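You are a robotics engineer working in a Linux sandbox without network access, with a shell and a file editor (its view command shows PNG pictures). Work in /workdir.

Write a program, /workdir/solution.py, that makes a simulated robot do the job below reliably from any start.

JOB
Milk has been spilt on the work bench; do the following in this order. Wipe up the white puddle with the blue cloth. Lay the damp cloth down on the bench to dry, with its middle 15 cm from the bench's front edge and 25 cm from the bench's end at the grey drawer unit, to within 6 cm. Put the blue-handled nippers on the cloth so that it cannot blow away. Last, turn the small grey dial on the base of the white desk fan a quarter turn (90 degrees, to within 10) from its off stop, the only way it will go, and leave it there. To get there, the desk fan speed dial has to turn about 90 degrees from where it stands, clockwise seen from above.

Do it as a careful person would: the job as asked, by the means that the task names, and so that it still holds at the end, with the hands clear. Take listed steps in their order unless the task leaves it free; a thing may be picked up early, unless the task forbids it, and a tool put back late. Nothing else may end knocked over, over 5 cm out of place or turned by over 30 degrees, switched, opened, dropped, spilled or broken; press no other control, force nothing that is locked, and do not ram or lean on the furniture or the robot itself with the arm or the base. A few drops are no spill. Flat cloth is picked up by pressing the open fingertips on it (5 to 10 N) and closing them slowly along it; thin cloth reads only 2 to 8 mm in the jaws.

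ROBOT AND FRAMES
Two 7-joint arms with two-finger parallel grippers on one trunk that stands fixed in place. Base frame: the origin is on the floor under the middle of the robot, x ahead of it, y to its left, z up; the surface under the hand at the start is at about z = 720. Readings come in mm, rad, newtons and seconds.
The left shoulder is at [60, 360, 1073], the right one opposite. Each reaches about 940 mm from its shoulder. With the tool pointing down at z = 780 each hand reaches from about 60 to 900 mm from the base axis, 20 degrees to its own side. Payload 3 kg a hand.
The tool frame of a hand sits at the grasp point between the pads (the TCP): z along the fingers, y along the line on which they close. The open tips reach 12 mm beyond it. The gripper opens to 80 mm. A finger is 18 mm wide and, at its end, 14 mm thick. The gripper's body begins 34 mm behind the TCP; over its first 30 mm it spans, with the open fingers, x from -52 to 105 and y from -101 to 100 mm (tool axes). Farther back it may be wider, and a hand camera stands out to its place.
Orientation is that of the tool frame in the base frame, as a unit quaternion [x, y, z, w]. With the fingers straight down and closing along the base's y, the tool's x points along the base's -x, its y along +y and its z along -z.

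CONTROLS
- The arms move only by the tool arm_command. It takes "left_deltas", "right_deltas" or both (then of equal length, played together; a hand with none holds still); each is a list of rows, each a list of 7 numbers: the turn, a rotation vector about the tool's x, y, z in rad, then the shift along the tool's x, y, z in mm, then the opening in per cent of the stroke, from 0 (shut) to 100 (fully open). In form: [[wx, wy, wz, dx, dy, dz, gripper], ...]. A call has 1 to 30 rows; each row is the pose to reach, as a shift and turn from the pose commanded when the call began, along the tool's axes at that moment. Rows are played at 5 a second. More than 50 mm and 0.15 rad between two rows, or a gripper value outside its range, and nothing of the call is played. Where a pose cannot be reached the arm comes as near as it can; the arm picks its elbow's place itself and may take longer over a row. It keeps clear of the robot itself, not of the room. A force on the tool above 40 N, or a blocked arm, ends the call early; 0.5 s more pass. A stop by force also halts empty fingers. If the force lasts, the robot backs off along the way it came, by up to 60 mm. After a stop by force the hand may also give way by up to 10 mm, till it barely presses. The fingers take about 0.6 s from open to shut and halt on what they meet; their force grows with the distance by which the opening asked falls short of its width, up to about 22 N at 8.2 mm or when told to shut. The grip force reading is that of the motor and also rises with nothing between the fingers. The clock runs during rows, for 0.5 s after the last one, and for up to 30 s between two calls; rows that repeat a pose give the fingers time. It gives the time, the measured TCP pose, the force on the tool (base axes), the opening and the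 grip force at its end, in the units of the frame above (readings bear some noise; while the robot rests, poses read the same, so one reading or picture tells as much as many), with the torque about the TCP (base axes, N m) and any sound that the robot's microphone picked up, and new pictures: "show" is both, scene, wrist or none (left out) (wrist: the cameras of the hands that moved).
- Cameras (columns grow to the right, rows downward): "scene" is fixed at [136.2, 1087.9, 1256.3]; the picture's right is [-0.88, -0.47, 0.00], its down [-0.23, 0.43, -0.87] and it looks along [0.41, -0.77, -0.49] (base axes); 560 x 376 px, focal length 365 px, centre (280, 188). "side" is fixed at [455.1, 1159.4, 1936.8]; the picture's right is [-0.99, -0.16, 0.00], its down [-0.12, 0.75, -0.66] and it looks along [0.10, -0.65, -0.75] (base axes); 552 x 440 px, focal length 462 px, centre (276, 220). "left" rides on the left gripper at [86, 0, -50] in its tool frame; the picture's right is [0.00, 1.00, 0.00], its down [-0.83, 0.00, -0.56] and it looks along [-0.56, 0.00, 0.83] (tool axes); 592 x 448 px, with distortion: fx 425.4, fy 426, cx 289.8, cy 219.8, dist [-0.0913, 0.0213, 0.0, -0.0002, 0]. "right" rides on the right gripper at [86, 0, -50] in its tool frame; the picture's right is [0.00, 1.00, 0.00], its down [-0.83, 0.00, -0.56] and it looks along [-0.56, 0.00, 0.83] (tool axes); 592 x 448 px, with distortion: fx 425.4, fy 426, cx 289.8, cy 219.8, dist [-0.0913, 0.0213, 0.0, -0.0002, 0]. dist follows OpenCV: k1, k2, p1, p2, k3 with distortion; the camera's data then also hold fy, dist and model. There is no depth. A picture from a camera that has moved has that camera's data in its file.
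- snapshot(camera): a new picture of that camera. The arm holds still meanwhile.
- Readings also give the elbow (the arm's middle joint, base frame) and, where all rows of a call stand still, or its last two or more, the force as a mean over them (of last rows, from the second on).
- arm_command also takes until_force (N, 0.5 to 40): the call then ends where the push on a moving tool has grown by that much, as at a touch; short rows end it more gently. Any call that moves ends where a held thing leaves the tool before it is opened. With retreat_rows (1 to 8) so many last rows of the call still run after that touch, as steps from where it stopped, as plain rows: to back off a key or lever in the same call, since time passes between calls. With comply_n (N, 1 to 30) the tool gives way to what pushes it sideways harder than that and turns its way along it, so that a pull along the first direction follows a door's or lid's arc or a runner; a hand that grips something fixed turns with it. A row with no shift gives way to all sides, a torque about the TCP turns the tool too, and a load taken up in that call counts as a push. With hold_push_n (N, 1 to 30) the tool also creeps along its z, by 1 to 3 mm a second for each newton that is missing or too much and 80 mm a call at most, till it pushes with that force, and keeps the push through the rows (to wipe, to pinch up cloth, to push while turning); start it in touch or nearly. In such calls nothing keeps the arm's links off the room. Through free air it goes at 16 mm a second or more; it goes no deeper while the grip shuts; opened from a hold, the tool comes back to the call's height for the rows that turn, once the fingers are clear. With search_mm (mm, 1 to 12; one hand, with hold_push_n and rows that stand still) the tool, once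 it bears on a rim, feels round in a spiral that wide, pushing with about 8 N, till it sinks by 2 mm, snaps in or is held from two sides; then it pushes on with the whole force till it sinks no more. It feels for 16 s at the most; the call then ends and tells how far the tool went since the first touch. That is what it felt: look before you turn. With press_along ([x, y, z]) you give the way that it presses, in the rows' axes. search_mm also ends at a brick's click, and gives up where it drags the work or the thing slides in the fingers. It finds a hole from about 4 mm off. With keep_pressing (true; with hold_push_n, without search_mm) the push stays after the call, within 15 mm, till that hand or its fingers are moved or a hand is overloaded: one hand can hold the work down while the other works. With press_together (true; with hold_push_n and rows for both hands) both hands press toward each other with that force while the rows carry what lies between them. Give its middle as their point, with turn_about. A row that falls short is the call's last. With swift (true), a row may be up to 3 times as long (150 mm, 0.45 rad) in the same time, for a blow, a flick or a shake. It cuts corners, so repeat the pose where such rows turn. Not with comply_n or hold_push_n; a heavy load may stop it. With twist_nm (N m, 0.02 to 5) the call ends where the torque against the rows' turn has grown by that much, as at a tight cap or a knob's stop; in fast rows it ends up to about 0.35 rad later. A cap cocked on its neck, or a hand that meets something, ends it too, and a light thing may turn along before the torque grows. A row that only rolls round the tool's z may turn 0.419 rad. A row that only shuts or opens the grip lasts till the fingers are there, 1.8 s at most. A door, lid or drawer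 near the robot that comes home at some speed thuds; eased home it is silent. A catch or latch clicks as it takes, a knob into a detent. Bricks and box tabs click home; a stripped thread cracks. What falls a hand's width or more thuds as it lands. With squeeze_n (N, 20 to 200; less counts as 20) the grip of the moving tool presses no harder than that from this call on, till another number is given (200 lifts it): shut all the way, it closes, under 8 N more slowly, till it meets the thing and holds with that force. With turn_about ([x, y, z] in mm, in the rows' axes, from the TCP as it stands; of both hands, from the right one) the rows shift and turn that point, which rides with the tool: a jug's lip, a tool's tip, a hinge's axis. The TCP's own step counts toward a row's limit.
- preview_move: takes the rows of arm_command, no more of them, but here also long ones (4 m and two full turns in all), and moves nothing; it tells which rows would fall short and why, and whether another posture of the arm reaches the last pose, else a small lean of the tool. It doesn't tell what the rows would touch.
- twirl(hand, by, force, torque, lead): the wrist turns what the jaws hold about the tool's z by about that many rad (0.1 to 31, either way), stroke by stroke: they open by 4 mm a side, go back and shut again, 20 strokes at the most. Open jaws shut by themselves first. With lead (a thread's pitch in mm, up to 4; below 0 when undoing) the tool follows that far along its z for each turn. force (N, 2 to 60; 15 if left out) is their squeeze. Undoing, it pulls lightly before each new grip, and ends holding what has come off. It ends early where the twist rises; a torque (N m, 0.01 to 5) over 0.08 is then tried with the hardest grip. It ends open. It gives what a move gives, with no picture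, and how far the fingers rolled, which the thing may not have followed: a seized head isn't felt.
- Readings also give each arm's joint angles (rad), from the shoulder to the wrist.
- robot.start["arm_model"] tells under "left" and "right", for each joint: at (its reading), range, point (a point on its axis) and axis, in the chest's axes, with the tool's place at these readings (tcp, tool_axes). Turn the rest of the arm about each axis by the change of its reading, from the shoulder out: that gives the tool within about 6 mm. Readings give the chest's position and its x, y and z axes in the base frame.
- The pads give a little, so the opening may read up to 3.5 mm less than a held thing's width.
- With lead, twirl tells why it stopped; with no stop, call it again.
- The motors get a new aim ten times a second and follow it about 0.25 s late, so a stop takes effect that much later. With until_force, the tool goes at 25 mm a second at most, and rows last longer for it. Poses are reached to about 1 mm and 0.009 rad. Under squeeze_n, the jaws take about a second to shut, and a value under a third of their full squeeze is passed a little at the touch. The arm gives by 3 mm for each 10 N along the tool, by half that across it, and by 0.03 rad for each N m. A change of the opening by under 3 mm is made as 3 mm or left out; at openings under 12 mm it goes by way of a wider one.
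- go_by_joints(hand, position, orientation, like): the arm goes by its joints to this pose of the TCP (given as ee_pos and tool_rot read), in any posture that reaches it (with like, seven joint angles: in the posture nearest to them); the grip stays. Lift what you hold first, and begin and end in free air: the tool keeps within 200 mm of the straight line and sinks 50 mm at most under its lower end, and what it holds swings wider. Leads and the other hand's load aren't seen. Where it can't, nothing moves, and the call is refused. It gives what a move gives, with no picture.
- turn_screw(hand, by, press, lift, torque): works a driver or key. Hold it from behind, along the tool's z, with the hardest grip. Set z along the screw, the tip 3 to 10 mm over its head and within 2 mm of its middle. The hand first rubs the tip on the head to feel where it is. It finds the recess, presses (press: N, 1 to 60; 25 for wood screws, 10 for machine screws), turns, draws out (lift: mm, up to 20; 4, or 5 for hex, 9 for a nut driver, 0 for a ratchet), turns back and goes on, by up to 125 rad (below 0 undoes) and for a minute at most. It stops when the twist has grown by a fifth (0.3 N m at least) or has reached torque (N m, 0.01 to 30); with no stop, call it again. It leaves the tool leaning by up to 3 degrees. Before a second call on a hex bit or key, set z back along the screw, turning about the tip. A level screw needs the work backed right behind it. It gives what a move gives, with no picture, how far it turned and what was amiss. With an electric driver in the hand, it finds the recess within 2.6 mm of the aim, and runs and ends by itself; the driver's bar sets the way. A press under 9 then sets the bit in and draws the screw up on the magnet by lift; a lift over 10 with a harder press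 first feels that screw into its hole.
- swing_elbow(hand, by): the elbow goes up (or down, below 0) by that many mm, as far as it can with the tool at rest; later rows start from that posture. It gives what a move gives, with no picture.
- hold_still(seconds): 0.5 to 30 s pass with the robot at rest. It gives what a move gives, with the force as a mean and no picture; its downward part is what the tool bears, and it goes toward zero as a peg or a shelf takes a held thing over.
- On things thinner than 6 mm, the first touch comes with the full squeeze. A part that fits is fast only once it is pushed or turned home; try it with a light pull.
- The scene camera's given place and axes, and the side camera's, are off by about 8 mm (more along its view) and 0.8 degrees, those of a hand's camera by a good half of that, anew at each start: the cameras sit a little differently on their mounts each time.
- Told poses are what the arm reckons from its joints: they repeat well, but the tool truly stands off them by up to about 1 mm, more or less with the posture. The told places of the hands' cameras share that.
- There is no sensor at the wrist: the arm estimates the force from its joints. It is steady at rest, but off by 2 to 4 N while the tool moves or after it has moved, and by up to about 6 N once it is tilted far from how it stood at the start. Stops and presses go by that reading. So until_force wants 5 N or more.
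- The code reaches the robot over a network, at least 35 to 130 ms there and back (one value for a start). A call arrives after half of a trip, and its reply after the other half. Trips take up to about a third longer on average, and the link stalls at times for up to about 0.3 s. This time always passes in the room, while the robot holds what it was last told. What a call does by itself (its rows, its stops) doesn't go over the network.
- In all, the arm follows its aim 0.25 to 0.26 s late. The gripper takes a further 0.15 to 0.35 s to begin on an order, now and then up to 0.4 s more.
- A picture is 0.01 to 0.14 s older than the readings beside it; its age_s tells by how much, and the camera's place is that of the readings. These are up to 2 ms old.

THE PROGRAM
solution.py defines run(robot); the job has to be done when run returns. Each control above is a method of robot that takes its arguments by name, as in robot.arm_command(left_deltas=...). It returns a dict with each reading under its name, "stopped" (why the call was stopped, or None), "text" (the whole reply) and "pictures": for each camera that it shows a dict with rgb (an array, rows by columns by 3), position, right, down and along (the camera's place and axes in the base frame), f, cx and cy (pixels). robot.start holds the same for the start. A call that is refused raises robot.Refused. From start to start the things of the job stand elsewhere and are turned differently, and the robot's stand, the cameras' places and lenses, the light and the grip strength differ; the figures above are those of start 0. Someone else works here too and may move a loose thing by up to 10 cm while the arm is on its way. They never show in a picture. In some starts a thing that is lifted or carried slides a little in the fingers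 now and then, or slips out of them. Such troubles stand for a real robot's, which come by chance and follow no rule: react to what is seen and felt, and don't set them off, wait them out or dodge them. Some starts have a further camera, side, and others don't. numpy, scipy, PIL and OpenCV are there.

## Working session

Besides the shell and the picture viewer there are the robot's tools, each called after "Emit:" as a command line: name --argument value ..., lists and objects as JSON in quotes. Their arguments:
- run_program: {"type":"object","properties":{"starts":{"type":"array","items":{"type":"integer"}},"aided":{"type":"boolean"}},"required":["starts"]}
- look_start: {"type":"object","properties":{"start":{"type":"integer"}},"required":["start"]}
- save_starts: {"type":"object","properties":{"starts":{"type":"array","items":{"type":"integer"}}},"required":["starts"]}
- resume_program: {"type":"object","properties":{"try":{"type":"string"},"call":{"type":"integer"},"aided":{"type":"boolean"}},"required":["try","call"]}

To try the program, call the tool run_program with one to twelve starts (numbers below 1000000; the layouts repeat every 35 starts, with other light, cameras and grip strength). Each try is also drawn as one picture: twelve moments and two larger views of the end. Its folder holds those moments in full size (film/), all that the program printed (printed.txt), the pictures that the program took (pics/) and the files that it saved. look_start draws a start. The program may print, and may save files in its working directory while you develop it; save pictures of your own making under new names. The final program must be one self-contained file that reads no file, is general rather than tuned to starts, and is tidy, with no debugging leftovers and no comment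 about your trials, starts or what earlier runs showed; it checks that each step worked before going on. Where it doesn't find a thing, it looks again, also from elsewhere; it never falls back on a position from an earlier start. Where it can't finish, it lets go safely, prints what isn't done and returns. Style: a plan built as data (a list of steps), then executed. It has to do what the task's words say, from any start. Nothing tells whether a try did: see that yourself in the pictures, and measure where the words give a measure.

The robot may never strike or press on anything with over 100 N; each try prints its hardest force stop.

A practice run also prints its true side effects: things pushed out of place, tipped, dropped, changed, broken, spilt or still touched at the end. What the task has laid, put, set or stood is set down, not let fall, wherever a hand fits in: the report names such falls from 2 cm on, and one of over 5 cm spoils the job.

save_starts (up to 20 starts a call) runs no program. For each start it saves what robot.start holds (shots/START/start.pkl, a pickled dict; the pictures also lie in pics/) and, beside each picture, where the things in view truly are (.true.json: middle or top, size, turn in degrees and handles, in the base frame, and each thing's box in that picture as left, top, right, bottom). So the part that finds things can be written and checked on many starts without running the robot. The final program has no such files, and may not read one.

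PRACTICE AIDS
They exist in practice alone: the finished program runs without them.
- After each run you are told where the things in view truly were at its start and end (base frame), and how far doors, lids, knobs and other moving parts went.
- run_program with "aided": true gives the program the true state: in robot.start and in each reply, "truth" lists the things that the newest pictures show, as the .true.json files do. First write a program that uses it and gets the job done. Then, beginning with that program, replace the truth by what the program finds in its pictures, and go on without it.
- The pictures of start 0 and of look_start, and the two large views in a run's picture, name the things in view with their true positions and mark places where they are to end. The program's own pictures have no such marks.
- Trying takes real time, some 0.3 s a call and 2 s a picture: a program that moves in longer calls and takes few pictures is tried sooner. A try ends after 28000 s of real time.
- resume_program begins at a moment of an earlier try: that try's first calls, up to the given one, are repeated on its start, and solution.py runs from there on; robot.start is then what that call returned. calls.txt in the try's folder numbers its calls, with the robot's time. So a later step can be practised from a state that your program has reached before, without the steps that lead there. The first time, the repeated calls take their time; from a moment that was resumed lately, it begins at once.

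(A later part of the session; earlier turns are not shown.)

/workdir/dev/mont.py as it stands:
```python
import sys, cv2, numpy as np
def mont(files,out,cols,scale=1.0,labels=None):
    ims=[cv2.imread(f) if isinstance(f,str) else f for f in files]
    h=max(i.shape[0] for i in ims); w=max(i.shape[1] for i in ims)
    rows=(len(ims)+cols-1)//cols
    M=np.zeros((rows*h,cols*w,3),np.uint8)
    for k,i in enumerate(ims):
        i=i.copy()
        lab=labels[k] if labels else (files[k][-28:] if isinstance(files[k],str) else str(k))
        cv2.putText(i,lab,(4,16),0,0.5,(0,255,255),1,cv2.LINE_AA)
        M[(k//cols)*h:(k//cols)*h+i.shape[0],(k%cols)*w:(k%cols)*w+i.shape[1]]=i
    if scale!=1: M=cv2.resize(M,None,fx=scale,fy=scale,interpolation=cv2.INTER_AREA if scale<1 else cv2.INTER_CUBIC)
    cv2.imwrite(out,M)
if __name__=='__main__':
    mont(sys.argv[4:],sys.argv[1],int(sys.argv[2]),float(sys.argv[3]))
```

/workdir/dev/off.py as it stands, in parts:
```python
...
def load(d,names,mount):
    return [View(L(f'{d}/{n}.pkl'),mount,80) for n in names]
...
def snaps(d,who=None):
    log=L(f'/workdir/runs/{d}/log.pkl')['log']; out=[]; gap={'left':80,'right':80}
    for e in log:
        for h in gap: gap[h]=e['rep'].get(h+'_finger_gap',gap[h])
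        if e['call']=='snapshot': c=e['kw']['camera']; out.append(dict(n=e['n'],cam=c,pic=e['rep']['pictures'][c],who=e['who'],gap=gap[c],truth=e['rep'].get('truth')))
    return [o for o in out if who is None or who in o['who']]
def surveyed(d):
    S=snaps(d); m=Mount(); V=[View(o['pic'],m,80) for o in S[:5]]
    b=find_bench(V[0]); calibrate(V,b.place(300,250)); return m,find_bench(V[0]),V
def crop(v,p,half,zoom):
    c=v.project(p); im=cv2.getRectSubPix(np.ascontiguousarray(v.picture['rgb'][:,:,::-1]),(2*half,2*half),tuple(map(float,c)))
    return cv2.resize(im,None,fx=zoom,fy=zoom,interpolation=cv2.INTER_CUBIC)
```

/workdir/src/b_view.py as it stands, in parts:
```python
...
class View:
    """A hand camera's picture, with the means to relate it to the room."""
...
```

```bash
cd /workdir && cat src/f_job.py
```

```text
# ---------------------------------------------------------------- what is known

class Job:
    """The two arms, and the latest sighting of each thing."""

    def __init__(self, robot):
        readings = dict(robot.start)
        self.arms = {name: Arm(robot, readings, name) for name in ("left", "right")}
        self.busy = None
        self.bench = self.fan = self.room = self.puddle = self.cloth = self.nippers = None
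        self.ridge_at_off = self.dial_turned = None

    def use(self, name):
        """One arm works at a time; the other waits out of its way."""
        if self.busy != name:
            self.arms["left" if name == "right" else "right"].rest()
            self.busy = name
        return self.arms[name]

    def look_at(self, spot):
        def effort(name):
            return norm(spot - SHOULDER[name]) - 200 * (name == self.busy)
        return self.use(min(self.arms, key=effort)).look_at(spot)

    def seek(self, what, find, look, expected, lookouts):
        """Look where a thing is expected, then along the bench, till it is seen whole."""
        for spot in [expected] * (expected is not None) + [self.bench.place(*place) for place in lookouts]:
            for _ in range(2):
                found = find(look(spot))
                if found is None:
                    break
                if found.whole:
                    return found
                spot = found.middle
        raise Failure(f"cannot find the {what}")

    def see_cloth(self, expected=None):
        if expected is None and self.cloth is not None:
            expected = self.cloth.middle
        self.cloth = self.seek("cloth", find_cloth, self.look_at, expected,
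                               [(250, 650), (200, 450), (200, 200), (250, 900)])
        return self.cloth

    def see_puddle(self):
        def largest(view):
            return next(iter(find_milk(view, self.bench, 1500)), None)
        self.puddle = self.seek("puddle", largest, self.look_at, None, [(180, 450), (180, 200), (180, 700), (180, 900)])

    def see_nippers(self, expected=None):
        if expected is None and self.nippers is not None:
            expected = self.nippers.middle
        self.nippers = self.seek("nippers", find_nippers, self.use("right").look_at, expected,
                                 [(260, 200), (260, 420), (420, 150), (100, 120), (120, 400), (300, 600)])
        self.room.leave_out(self.nippers)
        return self.nippers

    def drying_place(self):
        return self.bench.place(*DRYING_PLACE)


def survey(job):
    """Find the bench's corner, tune the right hand's camera on the wood, and map what stands on the bench."""
    arm = job.use("right")
    for spot in ((400, -350), (330, -480), (400, -200), (500, -450)):
        overview = arm.view_from(spot, 530, 0, 0)
        bench = find_bench(overview)
        if bench:
            break
    else:
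        raise Failure("cannot find the bench's corner")
    views = [arm.view_from(bench.place(*place), height, bench.heading + yaw, pitch) for place, height, yaw, pitch in
             [((300, 430), 330, -55, 35), ((190, -10), 330, 45, 38), ((250, 250), 420, 0, 30), ((170, 250), 420, 0, 30)]]
    calibrate([overview, *views], bench.place(300, 250))
    job.bench = find_bench(overview) or bench
    job.fan = find_fan(views, job.bench.place(450, 250))
    if job.fan is None:
        raise Failure("cannot find the fan")
    job.room = Room(find_clutter(*views[-2:], job.bench), job.bench, job.fan)
    job.see_puddle()
    job.see_cloth()


def is_surveyed(job):
    return job.cloth is not None


# ---------------------------------------------------------------- the cloth

PULL_INSET = 22.0    # how far inside the cloth's leading side the fingertips press
CROSSING = 260.0     # how far a hand may go over to the other arm's side


def plan_pull(job, start, end, side, squared):
    """The arm and its first and last pose for a pull with the fingers spread along the leading side."""
    def own_side(name):
        return min(spot[1] * job.arms[name].side for spot in (start, end))

    names = [name for name in sorted(job.arms, key=own_side, reverse=True) if own_side(name) > -CROSSING]
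    for name, lean in product(names, (0, -15, -28)):
        arm = job.use(name)
        arm.withdraw()
        yaw = arm.yaw_for(side, [start, end], 180)
        outward = np.cos(np.radians(yaw - bearing(end - arm.shoulder)))
        if lean == 0 and outward > 0.5 and norm(end - arm.shoulder) < 400:
            continue
        first, last = pose_at(start, TOP + 16, yaw, lean), pose_at(end, TOP + 16, yaw + squared - side, lean)
        if arm.reaches([*arm.way_over(first), last]):
            return arm, first, last
    raise Failure("cannot reach the cloth")


def slide_cloth(job, target, pace=10.0):
    """Press the open fingertips on the cloth near its leading side, and draw it along so that it stays flat."""
    cloth = job.cloth
    side = cloth.side_facing(bearing(target - cloth.middle))
    squared = quarter_turned(job.bench.heading, side)
    lead = cloth.span(unit(side))[1] - cloth.middle @ unit(side) - PULL_INSET
    start, end = cloth.middle + lead * unit(side), target + lead * unit(squared)
    arm, first, last = plan_pull(job, start, end, side, squared)
    arm.go(*arm.way_over(raised(first, 34)))
    view = arm.view()
    under, ahead = (view.colours_at(start + turned(lattice([along], np.arange(-30, 31, 6)), side), TOP + 5)
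                    for along in (4, PULL_INSET + 18))
    if (under.seen & ~under.blue).mean() > 0.3 or ahead.blue.mean() > 0.5:
        raise Failure("the cloth has moved")
    arm.go(raised(first, 14), step=10)
    if arm.touch_down(TOP + 24) > TOP + 34:
        raise Failure("something lies on the cloth")
    for pose in between([first, last], 30 * pace, 90):
        arm.go(pose_at(pose, arm.pose[2], *pose[3:]), step=pace + 0.5, turn=3,
               hold_push_n=6, press_along=(-arm.axes[2]).tolist())
    if norm(job.see_cloth(target).middle - target) > 35:
        raise Failure("the cloth did not follow")


def wipe(job):
    """Line the cloth up with the puddle, draw it slowly over the milk, and draw it back to bare the spot."""
    bench = job.bench
    lane, spill = bench.measure(job.puddle.middle)
    away = np.sign(spill - DRYING_PLACE[1])
    offset, along = bench.measure(job.see_cloth().middle) - [lane, 0]
    if abs(offset) > 15:
        slide_cloth(job, bench.place(lane, along))
    if abs(along - spill + 20 * away) > 20:
        slide_cloth(job, bench.place(lane, spill - 20 * away), pace=6)
    slide_cloth(job, bench.place(lane, spill + 185 * away), pace=8)


def milk_is_gone(job):
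    view = job.look_at(job.puddle.middle)
    place = view.colours_at(job.puddle.points, TOP + 1)
    remains = [patch for patch in find_milk(view, job.bench, 80) if norm(patch.middle - job.puddle.middle) < 110]
    return place.wood.mean() > 0.9 and not remains


def lay_cloth(job):
    slide_cloth(job, job.drying_place())


def cloth_is_laid(job):
    return norm(job.see_cloth().middle - job.drying_place()) < 25


# ---------------------------------------------------------------- the nippers

Grasp = namedtuple("Grasp", "pose opening load")
HOLDS = ((38, 46, 0), (25, 38, 3), (52, 50, 6), (-8, 28, 14))    # distance from the rivet, width there, drawback
HOVER = 80.0


def grasps(job, arm, target):
    """The ways to take the nippers from above that leave the hand clear of everything, best first."""
    nippers, ranked = job.nippers, []
    for (along, width, drawback), skew, flip, lean in product(HOLDS, (0, 12, -12, 24, -24, 35, -35), (0, 180), (0, -20, 20)):
        spot = nippers.station(along)
        yaw = arm.yaw_for(nippers.heading + skew + flip, [spot, target])
        twist = max(abs(yaw - bearing(place - arm.shoulder) - WRIST_MIDDLE[arm.name]) for place in (spot, target))
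        slant = np.radians(abs(skew))
        opening = min(80.0, width / np.cos(slant) + 18 * np.tan(slant) + 20)
        pose = pose_at(spot, TOP + TIP + 2 + abs(lean) / 8, yaw, lean)
        room = job.room.clearance([pose], hand_shape(opening))
        if room > 4 and twist < 160 and job.bench.measure(spot).min() > 5:
            cost = drawback + 0.3 * abs(skew) + abs(lean) + twist / 20 - 2 * min(room, 16)
            ranked.append((cost, Grasp(pose, opening, max(along + 18, 83 - along))))
    return [grasp for _, grasp in sorted(ranked, key=lambda entry: entry[0])]


def carry_route(job, grasp, target):
    """The lowest and shortest clear way from a grasp to over a target, as poses; None if there is none."""
    shape = hand_shape(grasp.opening, grasp.load)
    start = grasp.pose[:2]
    end = target + start - job.nippers.middle
    detours = [(start + end) / 2] + [start + far * unit(angle) for far in (50, 110) for angle in range(0, 360, 30)]
    detours.sort(key=lambda spot: norm(spot - start) + norm(spot - end))
    for margin, lift in ((10, 28), (10, 42), (4, 28), (4, 42), (4, 80)):
        for detour in detours:
            route = [pose_at(spot, grasp.pose[2] + lift, *grasp.pose[3:]) for spot in (start, detour, end)]
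            if all(job.room.clearance([pose], shape) > margin for pose in route[:1] + between(route, 12, 90)):
                return route
    return None


def plan_carry(job, arm, target):
    for grasp in grasps(job, arm, target)[:30]:
        route = carry_route(job, grasp, target)
        approach = arm.way_over(grasp.pose)
        if route and job.room.clearance(between(approach[:2], 25, 90), hand_shape(80)) > 4 \
                and arm.reaches([*approach, *route, raised(route[-1], grasp.pose[2] - route[-1][2])]):
            return grasp, route
    raise Failure("no clear way to take the nippers")


def move_nippers(job, target):
    """Take the nippers by the handles, carry them low, and set them down with their middle on a target."""
    arm = job.use("right")
    grasp, route = plan_carry(job, arm, target)
    arm.opening = grasp.opening
    arm.go(*arm.way_over(raised(grasp.pose, HOVER)))
    seen = find_nippers(arm.view(), job.nippers.middle)
    if seen is None or norm(seen.middle - job.nippers.middle) > 8 or abs(wrap(seen.heading - job.nippers.heading)) > 8:
        raise Failure("the nippers have moved")
    arm.go(raised(grasp.pose, 18) + [*(seen.middle - job.nippers.middle), 0, 0, 0], step=15)
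    if arm.touch_down(grasp.pose[2] + 5) > grasp.pose[2] + 6:
        raise Failure("the fingers did not get down beside the nippers")
    arm.go(raised(arm.pose, 2))
    arm.set_opening(0, pace=12, wait=4)
    try:
        if arm.gap < 10:
            raise Failure("the fingers missed the nippers")
        arm.go(route[0], step=10)
        arm.go(*route[1:], step=15)
    finally:
        set_down(arm, grasp)
        job.nippers = Nippers(job.nippers.rivet + (arm.pose - grasp.pose)[:2], job.nippers.heading)
    arm.withdraw()


def set_down(arm, grasp):
    """Lower what the fingers still hold till it rests, then let go of it slowly."""
    if arm.gap > 6:
        arm.touch_down(grasp.pose[2] + 10)
        arm.follow([raised(arm.pose, 1.5)])
        arm.set_opening(min(arm.gap + 30, grasp.opening), pace=4)


def cloth_lane(job):
    """Points that the cloth will pass over on its way to the puddle and on to the drying place."""
    bench = job.bench
    corner = bench.place(bench.measure(job.puddle.middle)[0], bench.measure(job.cloth.middle)[1])
    stops = [pose_at(spot, TOP, 0) for spot in (job.cloth.middle, corner, job.puddle.middle, job.drying_place())]
    half = np.sqrt(job.cloth.area) / 2
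    square = turned(lattice(*[np.linspace(-half, half, 15)] * 2), bench.heading)
    return spatial.cKDTree(np.concatenate([stop[:2] + square for stop in stops[:1] + between(stops, 40, 90)]))


def lane_is_clear(job):
    return cloth_lane(job).query(job.see_nippers().body())[0].min() > 18


def park_nippers(job):
    """Put the nippers on the roomiest spot beside the cloth's lane."""
    places = lattice(np.arange(40, 460, 10), np.arange(40, 560, 10))
    spots = job.bench.place(*places.T)
    clutter = job.room.clutter
    tall = clutter[clutter[:, 2] > TOP + 35]
    reach = np.linalg.norm(spots - SHOULDER["right"], axis=1)
    margins = [cloth_lane(job).query(spots)[0] - 85, places.min(1) - 75, reach - 330, 680 - reach,
               spatial.cKDTree(clutter[:, :2]).query(spots)[0] - 65, spatial.cKDTree(tall[:, :2]).query(spots)[0] - 90]
    merit = np.minimum(np.min(margins, axis=0), 20) - 0.1 * np.linalg.norm(spots - job.drying_place(), axis=1)
    move_nippers(job, spots[merit.argmax()])


def weigh_down_cloth(job):
    if norm(job.cloth.middle - job.drying_place()) > 35:
        lay_cloth(job)
    else:
        move_nippers(job, job.cloth.middle)


def nippers_hold_cloth(job):
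    cloth, nippers = job.see_cloth(), job.see_nippers()
    return norm(cloth.middle - job.drying_place()) < 35 and cloth.depth_of(nippers.body()) > 5


# ---------------------------------------------------------------- the dial

DIAL_LEAN = 48.0       # lets the hand pass under the cage with its camera off the bench
DIAL_OPENING = 56.0
STROKE = (28.0, -2.0)  # the hand's yaws at the ends of a clockwise stroke, from the fan's heading


def dial_is_turned(job):
    """Look at the dial's ridge, and tell how far it has turned since the first look."""
    arm, fan = job.use("right"), job.fan
    views = [arm.view_from(fan.dial - far * unit(fan.heading + yaw), height, fan.heading + yaw, pitch)
             for far, height, yaw, pitch in ((215, 210, 25, 48), (215, 230, 0, 45))]
    fan.dial, _ = fit_dial(views, fan.dial)
    _, ridge = fit_dial(views[-1:], fan.dial)
    if job.ridge_at_off is None:
        job.ridge_at_off = ridge
    job.dial_turned = (job.ridge_at_off - ridge + 30) % 180 - 30
    print("dial", fan.dial.round(1), fan.heading, round(ridge, 1), round(job.dial_turned, 1))
    return abs(job.dial_turned - DIAL_TURN) < 6


def turn_dial(job):
    """Reach in under the cage and turn the knob in short strokes, opening the fingers between them."""
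    arm, fan = job.use("right"), job.fan

    def at(yaw, back=4.0, up=0.0):
        return pose_at(fan.dial - back * unit(fan.heading + yaw), Fan.KNOB + 3 + up, fan.heading + yaw, DIAL_LEAN)

    missing = DIAL_TURN - job.dial_turned
    strokes = int(np.ceil(abs(missing) / (STROKE[0] - STROKE[1]) - 0.01))
    first, last = np.mean(STROKE) + np.array([0.5, -0.5]) * missing / strokes
    arm.opening = DIAL_OPENING
    arm.go(at(first, 150, 130), at(first, 90, 70))
    arm.way_out = [at(first, 60, 15), at(first, 150, 130)]
    arm.go(at(first, 60, 15), step=20)
    arm.go(at(first, 4, 4), step=8, until_force=8)
    for _ in range(strokes):
        arm.go(at(first), turn=4)
        try:
            arm.set_opening(20, pace=8, wait=3)
            if not 26 < arm.gap < 36:
                raise Failure("the fingers missed the dial")
            arm.go(at(last), turn=3)
        finally:
            arm.set_opening(DIAL_OPENING)
            arm.way_out = [at(arm.pose[3] - fan.heading, *place) for place in ((60, 15), (150, 130))]
    arm.withdraw()
```

```bash
cd /workdir && cat dev/spy.py dev/sub.py dev/off.py dev/kin.py dev/wrist.py dev/trace.py; cat /tmp/ik.py; cat /tmp/ik3.py; cat /tmp/z.py; cat /tmp/d2.py; cat dev/clear.py
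```

```text
# ======== dev hooks (not part of the final program)
import pickle as _pk, sys as _sys
class _Spy:
    def __init__(s, robot):
        s._r = robot; s.start = robot.start; s.Refused = robot.Refused; s.log = []; s.n = 0
    def __getattr__(s, name):
        f = getattr(s._r, name)
        def call(**kw):
            fr = _sys._getframe(1); names = []
            while fr and len(names) < 7:
                names.append(fr.f_code.co_name); fr = fr.f_back
            rep = f(**kw); s.n += 1
            s.log.append(dict(n=s.n, call=name, kw=kw, who=names, rep=dict(rep)))
            t = rep.get('text', '')
            for l in t.split('\n'):
                if any(w in l for w in ('leant', 'thud', 'out of reach', 'left the', 'slip', 'blocked')): print('  !', s.n, names[:5], l[:140])
            return rep
        return call
_run = run
def run(robot):
    spy = _Spy(robot)
    try: _run(spy)
    finally: _pk.dump(dict(log=spy.log, start=dict(robot.start)), open('log.pkl', 'wb'))
def sub(path, old, new):
    path='/workdir/src/'+path
    s=open(path).read(); assert s.count(old)==1,(path,old,s.count(old)); open(path,'w').write(s.replace(old,new))
def between(path, first, stop, new):
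    path='/workdir/src/'+path
    s=open(path).read(); a=s.index(first); b=s.index(stop,a) if stop else len(s); open(path,'w').write(s[:a]+new+s[b:])
import sys,glob,json,pickle,os
sys.path.insert(0,'/workdir/dev')
for _f in sorted(glob.glob('/workdir/src/[a-z]_*.py')): exec(compile(open(_f).read(),_f,'exec'))
from mont import mont
L=lambda f:pickle.load(open(f,'rb'))
def layout(s):
    T=json.load(open(f'/workdir/shots/{s%35}/pics/000_scene.true.json'))['things']
    top=[t for t in T if t['name'].startswith('bare')][0]['top']
    return np.array([top[0]-120,top[1]-580]), [t for t in T if t['name']=='blue end nippers'][0]
def load(d,names,mount):
    return [View(L(f'{d}/{n}.pkl'),mount,80) for n in names]
def runs(pat): return [(d,int(d.split('start')[1])) for d in sorted(glob.glob('/workdir/runs/'+pat+'_*'))]
def rgbmap(view,middle,reach,cell,z,yaw=0):
    st=np.arange(-reach,reach+cell/2,cell); xy=turned(np.stack(np.meshgrid(st,st,indexing='ij'),-1),yaw)+middle
    return cv2.remap(np.ascontiguousarray(view.picture['rgb'][:,:,::-1]),view.project(at_height(xy,z)),None,cv2.INTER_CUBIC)
def mount_of(s):
    m=Mount(); m.cast,m.shift,m.tilt=L('/workdir/dev/mounts.pkl')[s]; return m
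def snaps(d,who=None):
    log=L(f'/workdir/runs/{d}/log.pkl')['log']; out=[]; gap={'left':80,'right':80}
    for e in log:
        for h in gap: gap[h]=e['rep'].get(h+'_finger_gap',gap[h])
        if e['call']=='snapshot': c=e['kw']['camera']; out.append(dict(n=e['n'],cam=c,pic=e['rep']['pictures'][c],who=e['who'],gap=gap[c],truth=e['rep'].get('truth')))
    return [o for o in out if who is None or who in o['who']]
def surveyed(d):
    S=snaps(d); m=Mount(); V=[View(o['pic'],m,80) for o in S[:5]]
    b=find_bench(V[0]); calibrate(V,b.place(300,250)); return m,find_bench(V[0]),V
def crop(v,p,half,zoom):
    c=v.project(p); im=cv2.getRectSubPix(np.ascontiguousarray(v.picture['rgb'][:,:,::-1]),(2*half,2*half),tuple(map(float,c)))
    return cv2.resize(im,None,fx=zoom,fy=zoom,interpolation=cv2.INTER_CUBIC)
import numpy as np
from scipy.spatial.transform import Rotation as Rot
class Kin:
    def __init__(s, m, chest=(0,0,1073)):
        s.at=np.array(m['at']); s.rng=np.array(m['range']); s.pt=np.array(m['point'])+chest; s.ax=np.array(m['axis']); s.ax/=np.linalg.norm(s.ax,axis=1)[:,None]
        s.tcp=np.array(m['tcp'])+chest; s.R=np.array(m['tool_axes']).T
    def fk(s,q):
        R=np.eye(3); t=np.zeros(3); P=[];A=[]
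        for i in range(7):
            P.append(R@s.pt[i]+t); A.append(R@s.ax[i])
            Q=Rot.from_rotvec(s.ax[i]*(q[i]-s.at[i])).as_matrix()
            t=t+R@(s.pt[i]-Q@s.pt[i]); R=R@Q
        return np.array(P),np.array(A),R@s.tcp+t,R@s.R
import sys,pickle,json,numpy as np
sys.path.insert(0,'/workdir/dev')
from kin import Kin
from scipy.spatial import cKDTree
from scipy.spatial.transform import Rotation as R
def shift(s):
    T=json.load(open(f'/workdir/shots/{s%35}/pics/000_scene.true.json'))['things']
    top=[t for t in T if t['name'].startswith('bare')][0]['top']; return np.array([top[0]-375,top[1]-130,0])
def cyl(c,r,z0,z1,rs=None):
    a=np.linspace(0,2*np.pi,int(3*r)); return np.array([[c[0]+q*np.cos(t),c[1]+q*np.sin(t),z] for t in a for z in np.arange(z1,z0,-4) for q in (rs or [r])])
OBS=dict(post=cyl((590,-350),14,720,780,[7,14]),tub=cyl((720,-140),58,720,785),run=cyl((650,-20),8,720,763),
  drawer=np.array([[x,-562,z] for x in range(476,900,5) for z in range(720,893,4)],float),bench=np.array([[x,y,720] for x in range(450,800,8) for y in range(-450,0,8)],float))
def gaps(K,q,off):
    P,A,t,M=K.fk(q); w=P[5]-off; ax=A[5]; out={}
    for k,O in OBS.items():
        d=O-w; s=d@ax; rad=np.linalg.norm(d-s[:,None]*ax,axis=1)
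        a=np.maximum(s-128,-48-s)+12; b=rad-48+12
        out[k]=(np.hypot(np.maximum(a,0),np.maximum(b,0))+np.minimum(np.maximum(a,b),0)-12).min()
    return w,ax,out
if __name__=='__main__':
    d=sys.argv[1]; l=pickle.load(open(f'/workdir/runs/{d}/log.pkl','rb')); K=Kin(l['start']['arm_model']['right']); off=shift(int(d.split('start')[1]))
    rows=[]
    for e in l['log']:
        if 'turn_dial' in e['who'] and e['call']=='arm_command':
            r=e['rep']; q=r['right_joint angles']; w,ax,g=gaps(K,q,off); M=R.from_quat(r['right_tool_rot']).as_matrix()
            k=min(g,key=g.get); rows.append((g[k],k,e['n'],q[5]))
            if len(sys.argv)>2 and 'set_opening' not in e['who']: print(e['n'],'yaw %.0f'%(np.degrees(np.arctan2(M[1,1],M[0,1]))-90),'w',w.round(),'ax',ax.round(2),'j6 %.2f'%q[5],{k:round(v) for k,v in g.items() if v<45},'LEANT' if 'leant' in r['text'] else '')
    if rows: print(d,'least gap %.0f %s call %d'%min(rows)[:3],'least j6 %.2f'%min(r[3] for r in rows))
import sys,pickle,numpy as np
from scipy.spatial.transform import Rotation as R
d=sys.argv[1]; a,b=(int(sys.argv[2]),int(sys.argv[3])) if len(sys.argv)>2 else (0,999)
for e in pickle.load(open(f'/workdir/runs/{d}/log.pkl','rb'))['log']:
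    if not a<=e['n']<=b: continue
    r=e['rep']; who='<'.join([w for w in e['who'] if w not in('play','follow','go','carry_out','run')][:3])
    if e['call'] in('snapshot',): print(e['n'],'snap',e['kw']['camera'],who); continue
    if e['call']=='preview_move': print(e['n'],'preview',r['text'][:130]); continue
    h=e['kw'].get('hand') or ('left' if 'left_deltas' in e['kw'] else 'right')
    M=R.from_quat(r[h+'_tool_rot']).as_matrix(); yaw=np.degrees(np.arctan2(M[1,1],M[0,1]))-90
    lean=np.degrees(np.arcsin(M[0,2]*np.cos(np.radians(yaw))+M[1,2]*np.sin(np.radians(yaw))))
    print(e['n'],'%.0fs'%r['time'],h[0],e['call'][:2],np.round(r[h+'_ee_pos']).astype(int).tolist(),'%.0f/%.0f'%((yaw+180)%360-180,lean),'g%.0f'%r[h+'_finger_gap'],np.round(r[h+'_joint angles'],1).tolist(),who,(r['stopped'] or '')[:14])
exec(open('/workdir/dev/off.py').read())
from kin import Kin
import wrist
def step(K,q,p,M,w=np.ones(7),n=3):
    for _ in range(n):
        P,A,t,Q=K.fk(q)
        e=np.r_[(p-t)/1000,Rotation.from_matrix(M@Q.T).as_rotvec()]
        J=np.vstack([np.cross(A,t-P).T/1000,A.T])*w
        q=q+w*(J.T@np.linalg.solve(J@J.T+1e-5*np.eye(6),e))
    return q
def along(K,q,p1,M1,n=15):
    P,A,p0,M0=K.fk(q); rv=Rotation.from_matrix(M1@M0.T).as_rotvec()
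    for k in range(1,n+1): q=step(K,q,p0+(p1-p0)*k/n,Rotation.from_rotvec(rv*k/n).as_matrix()@M0)
    return q
if __name__=='__main__':
  for d in ('013_start45','013_start39','013_start60'):
    l=L(f'/workdir/runs/{d}/log.pkl'); K=Kin(l['start']['arm_model']['right']); prev=None
    for e in l['log']:
        if e['call']!='arm_command' or 'right_deltas' not in e['kw']: continue
        q=np.array(e['rep']['right_joint angles'])
        if prev is not None and e['n']<40 and np.abs(q-prev).max()>0.03:
            P,A,t,M=K.fk(q); s=along(K,prev,t,M); print(d[-2:],e['n'],'true',(q-prev).round(2),'err',(s-q).round(2))
        prev=q
exec(open('/tmp/ik.py').read().split("if __name__")[0])
import wrist
wrist.OBS['cage']=Fan([835,-300],0).cage()
l=L('/workdir/runs/013_start45/log.pkl'); K=Kin(l['start']['arm_model']['right'])
def at(off,yaw,back=4,up=0,lean=48): return np.array([*(np.array([835,-300])+off[:2]-back*unit(yaw)),773+up]),tool_axes(yaw,lean)
def null(q):
    P,A,t,Q=K.fk(q); J=np.vstack([np.cross(A,t-P).T/1000,A.T]); return np.linalg.svd(J)[2][-1]
def manifold(off,yaw,lean):
    p,M=at(off,yaw,4,0,lean); h=np.radians(bearing(p[:2]-[60,-360]))
    q=step(K,np.array([h,1.0,0,1.7,0,-0.35,0]),p,M,n=12); out=[q]
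    for sgn in (1,-1):
        r=q.copy(); v=null(r); v*=sgn*np.sign(v[6]+1e-9)
        for k in range(22):
            n=null(r); v=n*np.sign(n@v); r=step(K,r+0.2*v,p,M); 
            if (r<K.rng[:,0]-0.3).any() or (r>K.rng[:,1]+0.3).any(): break
            out=out+[r] if sgn<0 else [r]+out
    return out
def trial(off,q0,first,last,lean):
    g=[];Q=[]
    for y in (first,last):
        q=q0
        for a in [(y,4,0,lean),(y,60,15,lean),(y,110,70,lean),(y,170,150,25)]:
            q=along(K,q,*at(off,*a),4); G=wrist.gaps(K,q,off)[2]; k=min(G,key=G.get); g.append((G[k],k)); Q.append(q)
    Q=np.array(Q); return (*min(g),np.minimum(Q-K.rng[:,0],K.rng[:,1]-Q).min())
for off in ([0,0],[-50,150],[-50,-150]):
    off=np.array([*off,0.]); print('shift',off)
    for first,last in ((28,-2),(15,-15)):
        print(' ',first,last)
        for q in manifold(off,(first+last)/2,47)[::2]:
            r=trial(off,q,first,last,47)
            if r[0]>10 and r[2]>-0.05: print('     ',q.round(1),'%3.0f %s %.2f'%r)

def run(robot):
    job = Job(robot); job.see_puddle = job.see_cloth = lambda: None
    survey(job)
    job.fan.heading = 0.0
    for k in range(4):
        dial_is_turned(job)
        arm = job.arms['right']; fan = job.fan
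        arm.view_from(fan.dial - 200 * unit(-25), 230, -25, 45)
        if k < 3:
            job.dial_turned = [30, 70, 70][k]
            turn_dial(job)
exec(open('/workdir/dev/off.py').read())
for d in ('012_start0','013_start45','013_start60','013_start39'):
    m,b,V=surveyed(d); fan=find_fan(V[1:],b.place(450,250)); print(d,'fan',fan.dial.round(1),fan.heading)
    S=[o for o in snaps(d)[5:] if 'dial_is_turned' in o['who'] or d!='012_start0']; k=2 if d=='012_start0' else 3
    for i in range(0,len(S)-k+1,k):
        W=[View(o['pic'],m,80) for o in S[i:i+k]]; t=[t for t in S[i]['truth'] if t['name']=='desk fan speed dial'][0]
        xy,a=fit_dial(W,fan.dial)
        print('  true',t['now'],'xy err',(xy-t['centre'][:2]).round(1),'joint err %.1f'%wrap(-a-t['now']),'single',[round(wrap(-fit_dial([w],xy)[1]-t['now']),1) for w in W])
import numpy as np, sys
sys.path.insert(0,'/workdir/dev')
from lib0 import tool
from scipy.spatial import cKDTree
def box(x,y,z,s=4):
    g=[np.linspace(a,b,max(2,int((b-a)/s)+1)) for a,b in (x,y,z)]
    return np.stack(np.meshgrid(*g,indexing='ij'),-1).reshape(-1,3)
def cyl(r,z,s=4):
    a=np.linspace(0,2*np.pi,int(2*np.pi*r/s)); zz=np.arange(z[0],z[1]+1,s)
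    A,Z=np.meshgrid(a,zz); return np.stack([r*np.cos(A),r*np.sin(A),Z],-1).reshape(-1,3)
PARTS=dict(body=box((-22,22),(-101,101),(-113,-34)),bx=box((-54,-30),(-18,18),(-84,-46)),
 cam=np.array([92,0,-66])+box((-13,13),(-14,14),(-13,13))@tool(0,34).T,l7=cyl(45,(-270,-110)),prot=box((-24,24),(-92,-40),(-150,-115)))
def fan():
    x=np.linspace(-50,50,80); r=134*(1-np.abs(x/50)**3)**(1/3); a=np.linspace(0,2*np.pi,240)
    P=[np.stack([870+xx+0*a,-300+rr*np.cos(a),985+rr*np.sin(a)],-1) for xx,rr in zip(x,r)]
    return np.concatenate(P)
ENV=dict(cage=fan(),stem=cyl(19,(750,920),2)+[902,-300,0],tub=cyl(58,(720,785),2)+[720,-140,0],post=cyl(14,(720,780),2)+[590,-350,0],
   base=np.concatenate([cyl(r,(z,z),2) for r,z in zip(np.linspace(95,20,38),np.linspace(732,758,38))])+[890,-300,0], hous=cyl(34,(740,756),2)+[835,-300,0])
T={k:cKDTree(v) for k,v in ENV.items()}
def clear(p,R):
    best=[]
    for n,P in PARTS.items():
        W=p+P@R.T
        best.append((W[:,2].min()-720,n,'bench'))
        for k,t in T.items(): best.append((t.query(W,distance_upper_bound=60)[0].min(),n,k))
    return min(best)
if __name__=='__main__':
  for lean in (38,42,46,50):
    print(lean,' | '.join('%d: %.0f %s-%s'%(yaw,*clear(np.array([833,-300,775.]),tool(yaw,lean))) for yaw in (-45,-35,-25,-10,0,10,25,35,45,60)))
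```

```bash
cd /workdir && python3 -c "
import pickle,numpy as np
l=pickle.load(open('runs/013_start45/log.pkl','rb'))
s=l['start']; print(s.keys()); import pprint; pprint.pprint(s['arm_model']['right'],width=160); print(s['arm_model'].keys())
"; time python3 /tmp/ik3.py
```

```text
dict_keys(['stopped', 'text', 'time', 'left_ee_pos', 'left_tool_rot', 'left_force', 'left_torque', 'left_finger_gap', 'left_grasp_force', 'left_joint angles', 'left_elbow', 'right_ee_pos', 'right_tool_rot', 'right_force', 'right_torque', 'right_finger_gap', 'right_grasp_force', 'right_joint angles', 'right_elbow', 'chest position', 'chest axes', 'truth', 'pictures', 'arm_model'])
{'at': [0.21607, -0.1871, 0.11519, 2.41554, 0.02705, 0.91211, 0.31137],
 'axis': [[0.0, 0.0, 1.0],
          [-0.2144, 0.9768, 0.0],
          [-0.1817, -0.0399, 0.9825],
          [-0.3233, 0.9461, -0.0214],
          [0.7524, 0.2433, -0.6121],
          [-0.3077, 0.9515, 0.0],
          [-0.0001, -0.0001, -1.0]],
 'point': [[60.0, -360.0, 0.0],
           [60.0, -360.0, 0.0],
           [2.6, -372.6, 310.5],
           [79.2, -346.1, 325.7],
           [415.5, -235.0, 155.9],
           [415.5, -235.0, 155.9],
           [499.2, -207.9, 48.9]],
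 'range': [[-2.86234, 2.86234], [-1.72788, 1.72788], [-2.86234, 2.86234], [0.10472, 3.03687], [-2.86234, 2.86234], [-0.57596, 3.12414], [-3.64774, 2.07694]],
 'slides': [False, False, False, False, False, False, False],
 'tcp': [499.2, -207.9, -51.1],
 'tool_axes': [[-1.0, -0.0013, 0.0001], [-0.0013, 1.0, -0.0001], [-0.0001, -0.0001, -1.0]]}
dict_keys(['left', 'right'])
shift [0. 0. 0.]
  28 -2
      [-0.   1.1 -0.   1.6 -0.6 -0.3  0.4]  15 post 0.07
      [-0.1  1.1  0.1  1.6 -0.4 -0.3  0.1]  29 post 0.07
      [-0.1  1.1  0.2  1.6 -0.1 -0.3 -0.2]  29 post 0.06
      [-0.2  1.1  0.4  1.6  0.1 -0.3 -0.5]  29 post 0.02
      [-0.2  1.1  0.5  1.6  0.4 -0.3 -0.8]  40 post -0.03
  15 -15
      [ 0.2  1.1 -0.2  1.6  0.  -0.3  0.2]  10 tub 0.08
      [ 0.1  1.1 -0.   1.6  0.2 -0.4 -0.1]  14 tub 0.10
      [ 0.1  1.1  0.1  1.6  0.5 -0.4 -0.4]  24 post 0.11
      [-0.1  1.1  0.4  1.5  0.8 -0.4 -1. ]  19 cage 0.08
shift [-50. 150.   0.]
  28 -2
      [ 0.4  1.  -0.1  1.7 -0.  -0.4  0.2]  16 post 0.03
      [ 0.3  1.   0.   1.7  0.2 -0.4 -0.1]  27 post 0.07
      [ 0.2  1.   0.2  1.7  0.4 -0.4 -0.4]  33 post 0.03
  15 -15
      [ 0.7  1.1 -0.4  1.7  0.3 -0.3  0.3]  19 tub 0.00
      [ 0.6  1.1 -0.1  1.6  0.8 -0.4 -0.3]  11 tub -0.01
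      [ 0.5  1.1  0.   1.5  1.  -0.4 -0.6]  13 tub -0.04
shift [ -50. -150.    0.]
  28 -2
      [-0.6  1.   0.3  1.7 -0.7 -0.4 -0. ]  26 post -0.04
      [-0.6  1.1  0.4  1.8 -0.4 -0.3 -0.3]  32 post -0.03
      [-0.7  1.1  0.6  1.8 -0.2 -0.3 -0.6]  30 post -0.03
  15 -15
      [-0.3  1.   0.1  1.8 -0.2 -0.5 -0.1]  18 tub -0.03
real	0m3.682s
user	0m3.791s
sys	0m0.051s
```

```bash
cd /workdir && python3 dev/trace.py 013_start45 8 45
```

```text
8 13s r ar [530, -58, 1084] -2/-4 g80 [0.3, 0.1, 0.2, 2.0, 0.0, 1.2, 0.6] view_from<survey 
9 snap right view<view_from<survey
10 14s r ar [449, -56, 1085] -1/-4 g80 [0.4, -0.1, 0.3, 2.2, 0.1, 1.2, 0.6] view_from<survey 
11 snap right view<view_from<survey
12 18s r ar [678, -198, 901] 25/14 g80 [0.1, 0.4, 0.2, 2.1, -0.0, 0.4, -0.2] view_from<dial_is_turned 
13 snap right view<view_from<dial_is_turned
14 20s r ar [666, -150, 917] -0/11 g80 [0.4, 0.4, -0.0, 2.0, -0.1, 0.6, 0.4] view_from<dial_is_turned 
15 snap right view<view_from<dial_is_turned
16 21s r ar [689, -104, 918] -25/11 g80 [0.5, 0.5, -0.1, 1.8, -0.1, 0.7, 0.9] view_from<<module> 
17 snap right view<view_from<<module>
18 25s r ar [706, -190, 843] 28/48 g56 [0.1, 0.7, -0.0, 2.1, -0.6, -0.6, 0.3] turn_dial<<module> 
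19 26s r ar [733, -177, 788] 28/48 g56 [0.2, 0.9, -0.0, 1.9, -0.5, -0.6, 0.2] turn_dial<<module> 
20 29s r ar [782, -151, 777] 28/48 g56 [0.1, 1.0, 0.1, 1.7, -0.6, -0.4, 0.3] turn_dial<<module> 
21 30s r ar [782, -151, 774] 28/48 g56 [0.1, 1.0, 0.1, 1.7, -0.6, -0.4, 0.3] turn_dial<<module> 
22 32s r ar [783, -151, 776] 28/48 g30 [0.1, 1.0, 0.0, 1.7, -0.6, -0.4, 0.3] set_opening<turn_dial<<module> 
23 35s r ar [783, -151, 776] -2/48 g30 [0.7, 1.1, -0.5, 1.7, 0.3, -0.3, 0.4] turn_dial<<module> 
24 37s r ar [783, -151, 776] -2/48 g56 [0.7, 1.1, -0.5, 1.7, 0.3, -0.3, 0.4] set_opening<turn_dial<<module> 
25 39s r ar [779, -147, 770] 25/48 g56 [0.2, 1.0, -0.0, 1.7, -0.4, -0.4, 0.2] turn_dial<<module> stopped in row
```

```bash
cd /workdir && cat > /tmp/c.py <<'E'
import pickle,numpy as np,sys
from scipy.spatial.transform import Rotation as R
for d in sys.argv[1:]:
    l=pickle.load(open(f'/workdir/runs/{d}/log.pkl','rb')); print(d)
    for e in l['log']:
        if not ('turn_dial' in e['who'] or 'dial_is_turned' in e['who']): continue
        r=e['rep']; t=[t for t in (r.get('truth') or []) if t['name']=='desk fan speed dial']
        if e['call']=='snapshot':
            if t: print('   ',e['n'],'snap true',t[0]['now'],t[0]['centre'])
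            continue
        if 'right_tool_rot' not in r or 'dial_is_turned' in e['who']: continue
        M=R.from_quat(r['right_tool_rot']).as_matrix()
        snd=[x for x in r['text'].split('\n') if 'click' in x or 'sound' in x.lower()]
        if r['right_finger_gap']<45 or snd: print('   ',e['n'],e['who'][1:3],'yaw %.1f'%(np.degrees(np.arctan2(M[1,1],M[0,1]))-90),np.round(r['right_ee_pos'],1),'gap',r['right_finger_gap'],'F',np.round(r['right_force'],1),'T',np.round(r['right_torque'],2),snd)
E
python3 /tmp/c.py 012_start0 013_start45 013_start60 013_start39
```

```text
012_start0
    126 snap true 0.0 [835.0, -300.0, 767.0]
    128 snap true 0.0 [835.0, -300.0, 767.0]
    133 ['set_opening', 'turn_dial'] yaw 33.2 [ 833.5 -301.2  773.1] gap 30.9 F [-1.3  1.2  0.2] T [ 0.02 -0.07  0.38] []
    134 ['follow', 'go'] yaw 2.5 [ 833.1 -300.3  773.4] gap 30.8 F [-1.7  3.4  2.6] T [0.27 0.13 0.35] []
    137 ['set_opening', 'turn_dial'] yaw 33.5 [ 833.5 -301.6  772.3] gap 31.5 F [-0.3  0.5  0.4] T [-0.05 -0.02  0.47] []
    138 ['follow', 'go'] yaw 2.6 [ 832.5 -301.8  772.8] gap 31.5 F [-2.7 -1.  -0.3] T [0.12 0.18 0.35] ['heard: click']
    141 ['set_opening', 'turn_dial'] yaw 33.3 [ 834.7 -301.5  773.2] gap 30.9 F [ 1.4 -2.  -0.5] T [0.31 0.1  0.48] []
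    142 ['follow', 'go'] yaw 2.7 [ 834.3 -301.7  773.8] gap 30.9 F [ 6.2 -5.4  1.6] T [0.05 0.19 0.4 ] []
    147 snap true 90.7 [833.0, -302.0, 767.0]
    149 snap true 90.7 [833.0, -302.0, 767.0]
    154 ['set_opening', 'turn_dial'] yaw 12.8 [ 830.9 -302.3  772.7] gap 31.5 F [ 1.4 -1.5  0.3] T [0.14 0.09 0.39] []
    155 ['follow', 'go'] yaw 23.2 [ 831.4 -302.9  772.6] gap 31.5 F [ 1.8 -2.9  0.7] T [ 0.11 -0.01  0.37] []
    160 snap true 79.7 [833.0, -302.0, 767.0]
    162 snap true 79.7 [833.0, -302.0, 767.0]
013_start45
    13 snap true 0.0 [785.0, -150.0, 767.0]
    15 snap true 0.0 [785.0, -150.0, 767.0]
    22 ['set_opening', 'turn_dial'] yaw 27.7 [ 783.  -151.4  776. ] gap 30.5 F [ 2.2 -0.3  6.3] T [-0.05  0.06  0.01] []
    23 ['follow', 'go'] yaw -1.8 [ 782.9 -150.7  776. ] gap 30.5 F [ 2.  -2.1 10.9] T [-0.3  -0.05 -0.2 ] []
013_start60
    14 snap true 0.0 [785.0, -450.0, 767.0]
    16 snap true 0.0 [785.0, -450.0, 767.0]
    23 ['set_opening', 'turn_dial'] yaw 27.8 [ 781.1 -451.5  773.5] gap 31.2 F [-1.8 -0.4  1.5] T [-0.25  0.23 -0.33] []
    24 ['follow', 'go'] yaw -2.0 [ 780.5 -449.3  773.8] gap 31.2 F [ 1.  -2.4  4.2] T [ 0.08  0.28 -0.14] []
    27 ['set_opening', 'turn_dial'] yaw 27.8 [ 780.  -450.5  772.1] gap 31.2 F [-0.3 -1.4  2.2] T [-0.17  0.29 -0.27] []
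    28 ['follow', 'go'] yaw -1.9 [ 779.7 -448.5  772.2] gap 31.2 F [ 0.  -3.9  1.5] T [0.09 0.21 0.03] ['heard: click']
013_start39
    13 snap true 0.0 [835.0, -250.0, 767.0]
    15 snap true 0.0 [835.0, -250.0, 767.0]
    22 ['set_opening', 'turn_dial'] yaw 27.8 [ 831.9 -251.9  773.4] gap 31.1 F [ 2.7 -1.3  0.5] T [0.12 0.44 0.2 ] []
    23 ['follow', 'go'] yaw -1.9 [ 831.5 -250.8  773.9] gap 31.1 F [4.7 3.5 0.7] T [ 0.4   0.23 -0.05] []
    26 ['set_opening', 'turn_dial'] yaw 28.1 [ 830.9 -252.7  771.7] gap 31.1 F [2.7 2.2 0.1] T [0.15 0.24 0.34] []
    27 ['follow', 'go'] yaw -2.2 [ 830.6 -254.2  772.2] gap 31.1 F [-1.5  2.2 -2.4] T [0.31 0.5  0.2 ] ['heard: click']
    32 snap true 59.8 [835.0, -254.0, 767.0]
    34 snap true 59.9 [835.0, -254.0, 767.0]
    41 ['set_opening', 'turn_dial'] yaw 23.2 [ 831.2 -256.2  773.1] gap 31.1 F [ 2.8  0.3 -0.2] T [0.27 0.18 0.33] []
    42 ['follow', 'go'] yaw 2.8 [ 830.7 -255.7  773.3] gap 31.1 F [-1.4  1.3  2.1] T [0.43 0.58 0.18] []
    47 snap true 81.3 [835.0, -255.0, 767.0]
    49 snap true 81.3 [835.0, -255.0, 767.0]
```

```bash
cd /workdir && cat > /tmp/d3.py <<'E'
exec(open('/workdir/dev/off.py').read())
ims=[]
for d in ('012_start0','013_start39','013_start60'):
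    m,b,V=surveyed(d)
    for o in snaps(d)[5:]:
        if not('dial_is_turned' in o['who'] or d!='012_start0'): continue
        t=[t for t in o['truth'] if t['name']=='desk fan speed dial'][0]
        v=View(o['pic'],m,80); im=crop(v,t['centre'],36,3); cv2.putText(im,f"{d[-2:]} {t['now']}",(3,14),0,0.5,(0,0,255),1); ims.append(im)
ims+=[0*ims[0]]*(-len(ims)%6)
cv2.imwrite('/workdir/view/d.png',np.vstack([np.hstack(ims[i:i+6]) for i in range(0,len(ims),6)]))
E
python3 /tmp/d3.py
```

```text
(no output)
```

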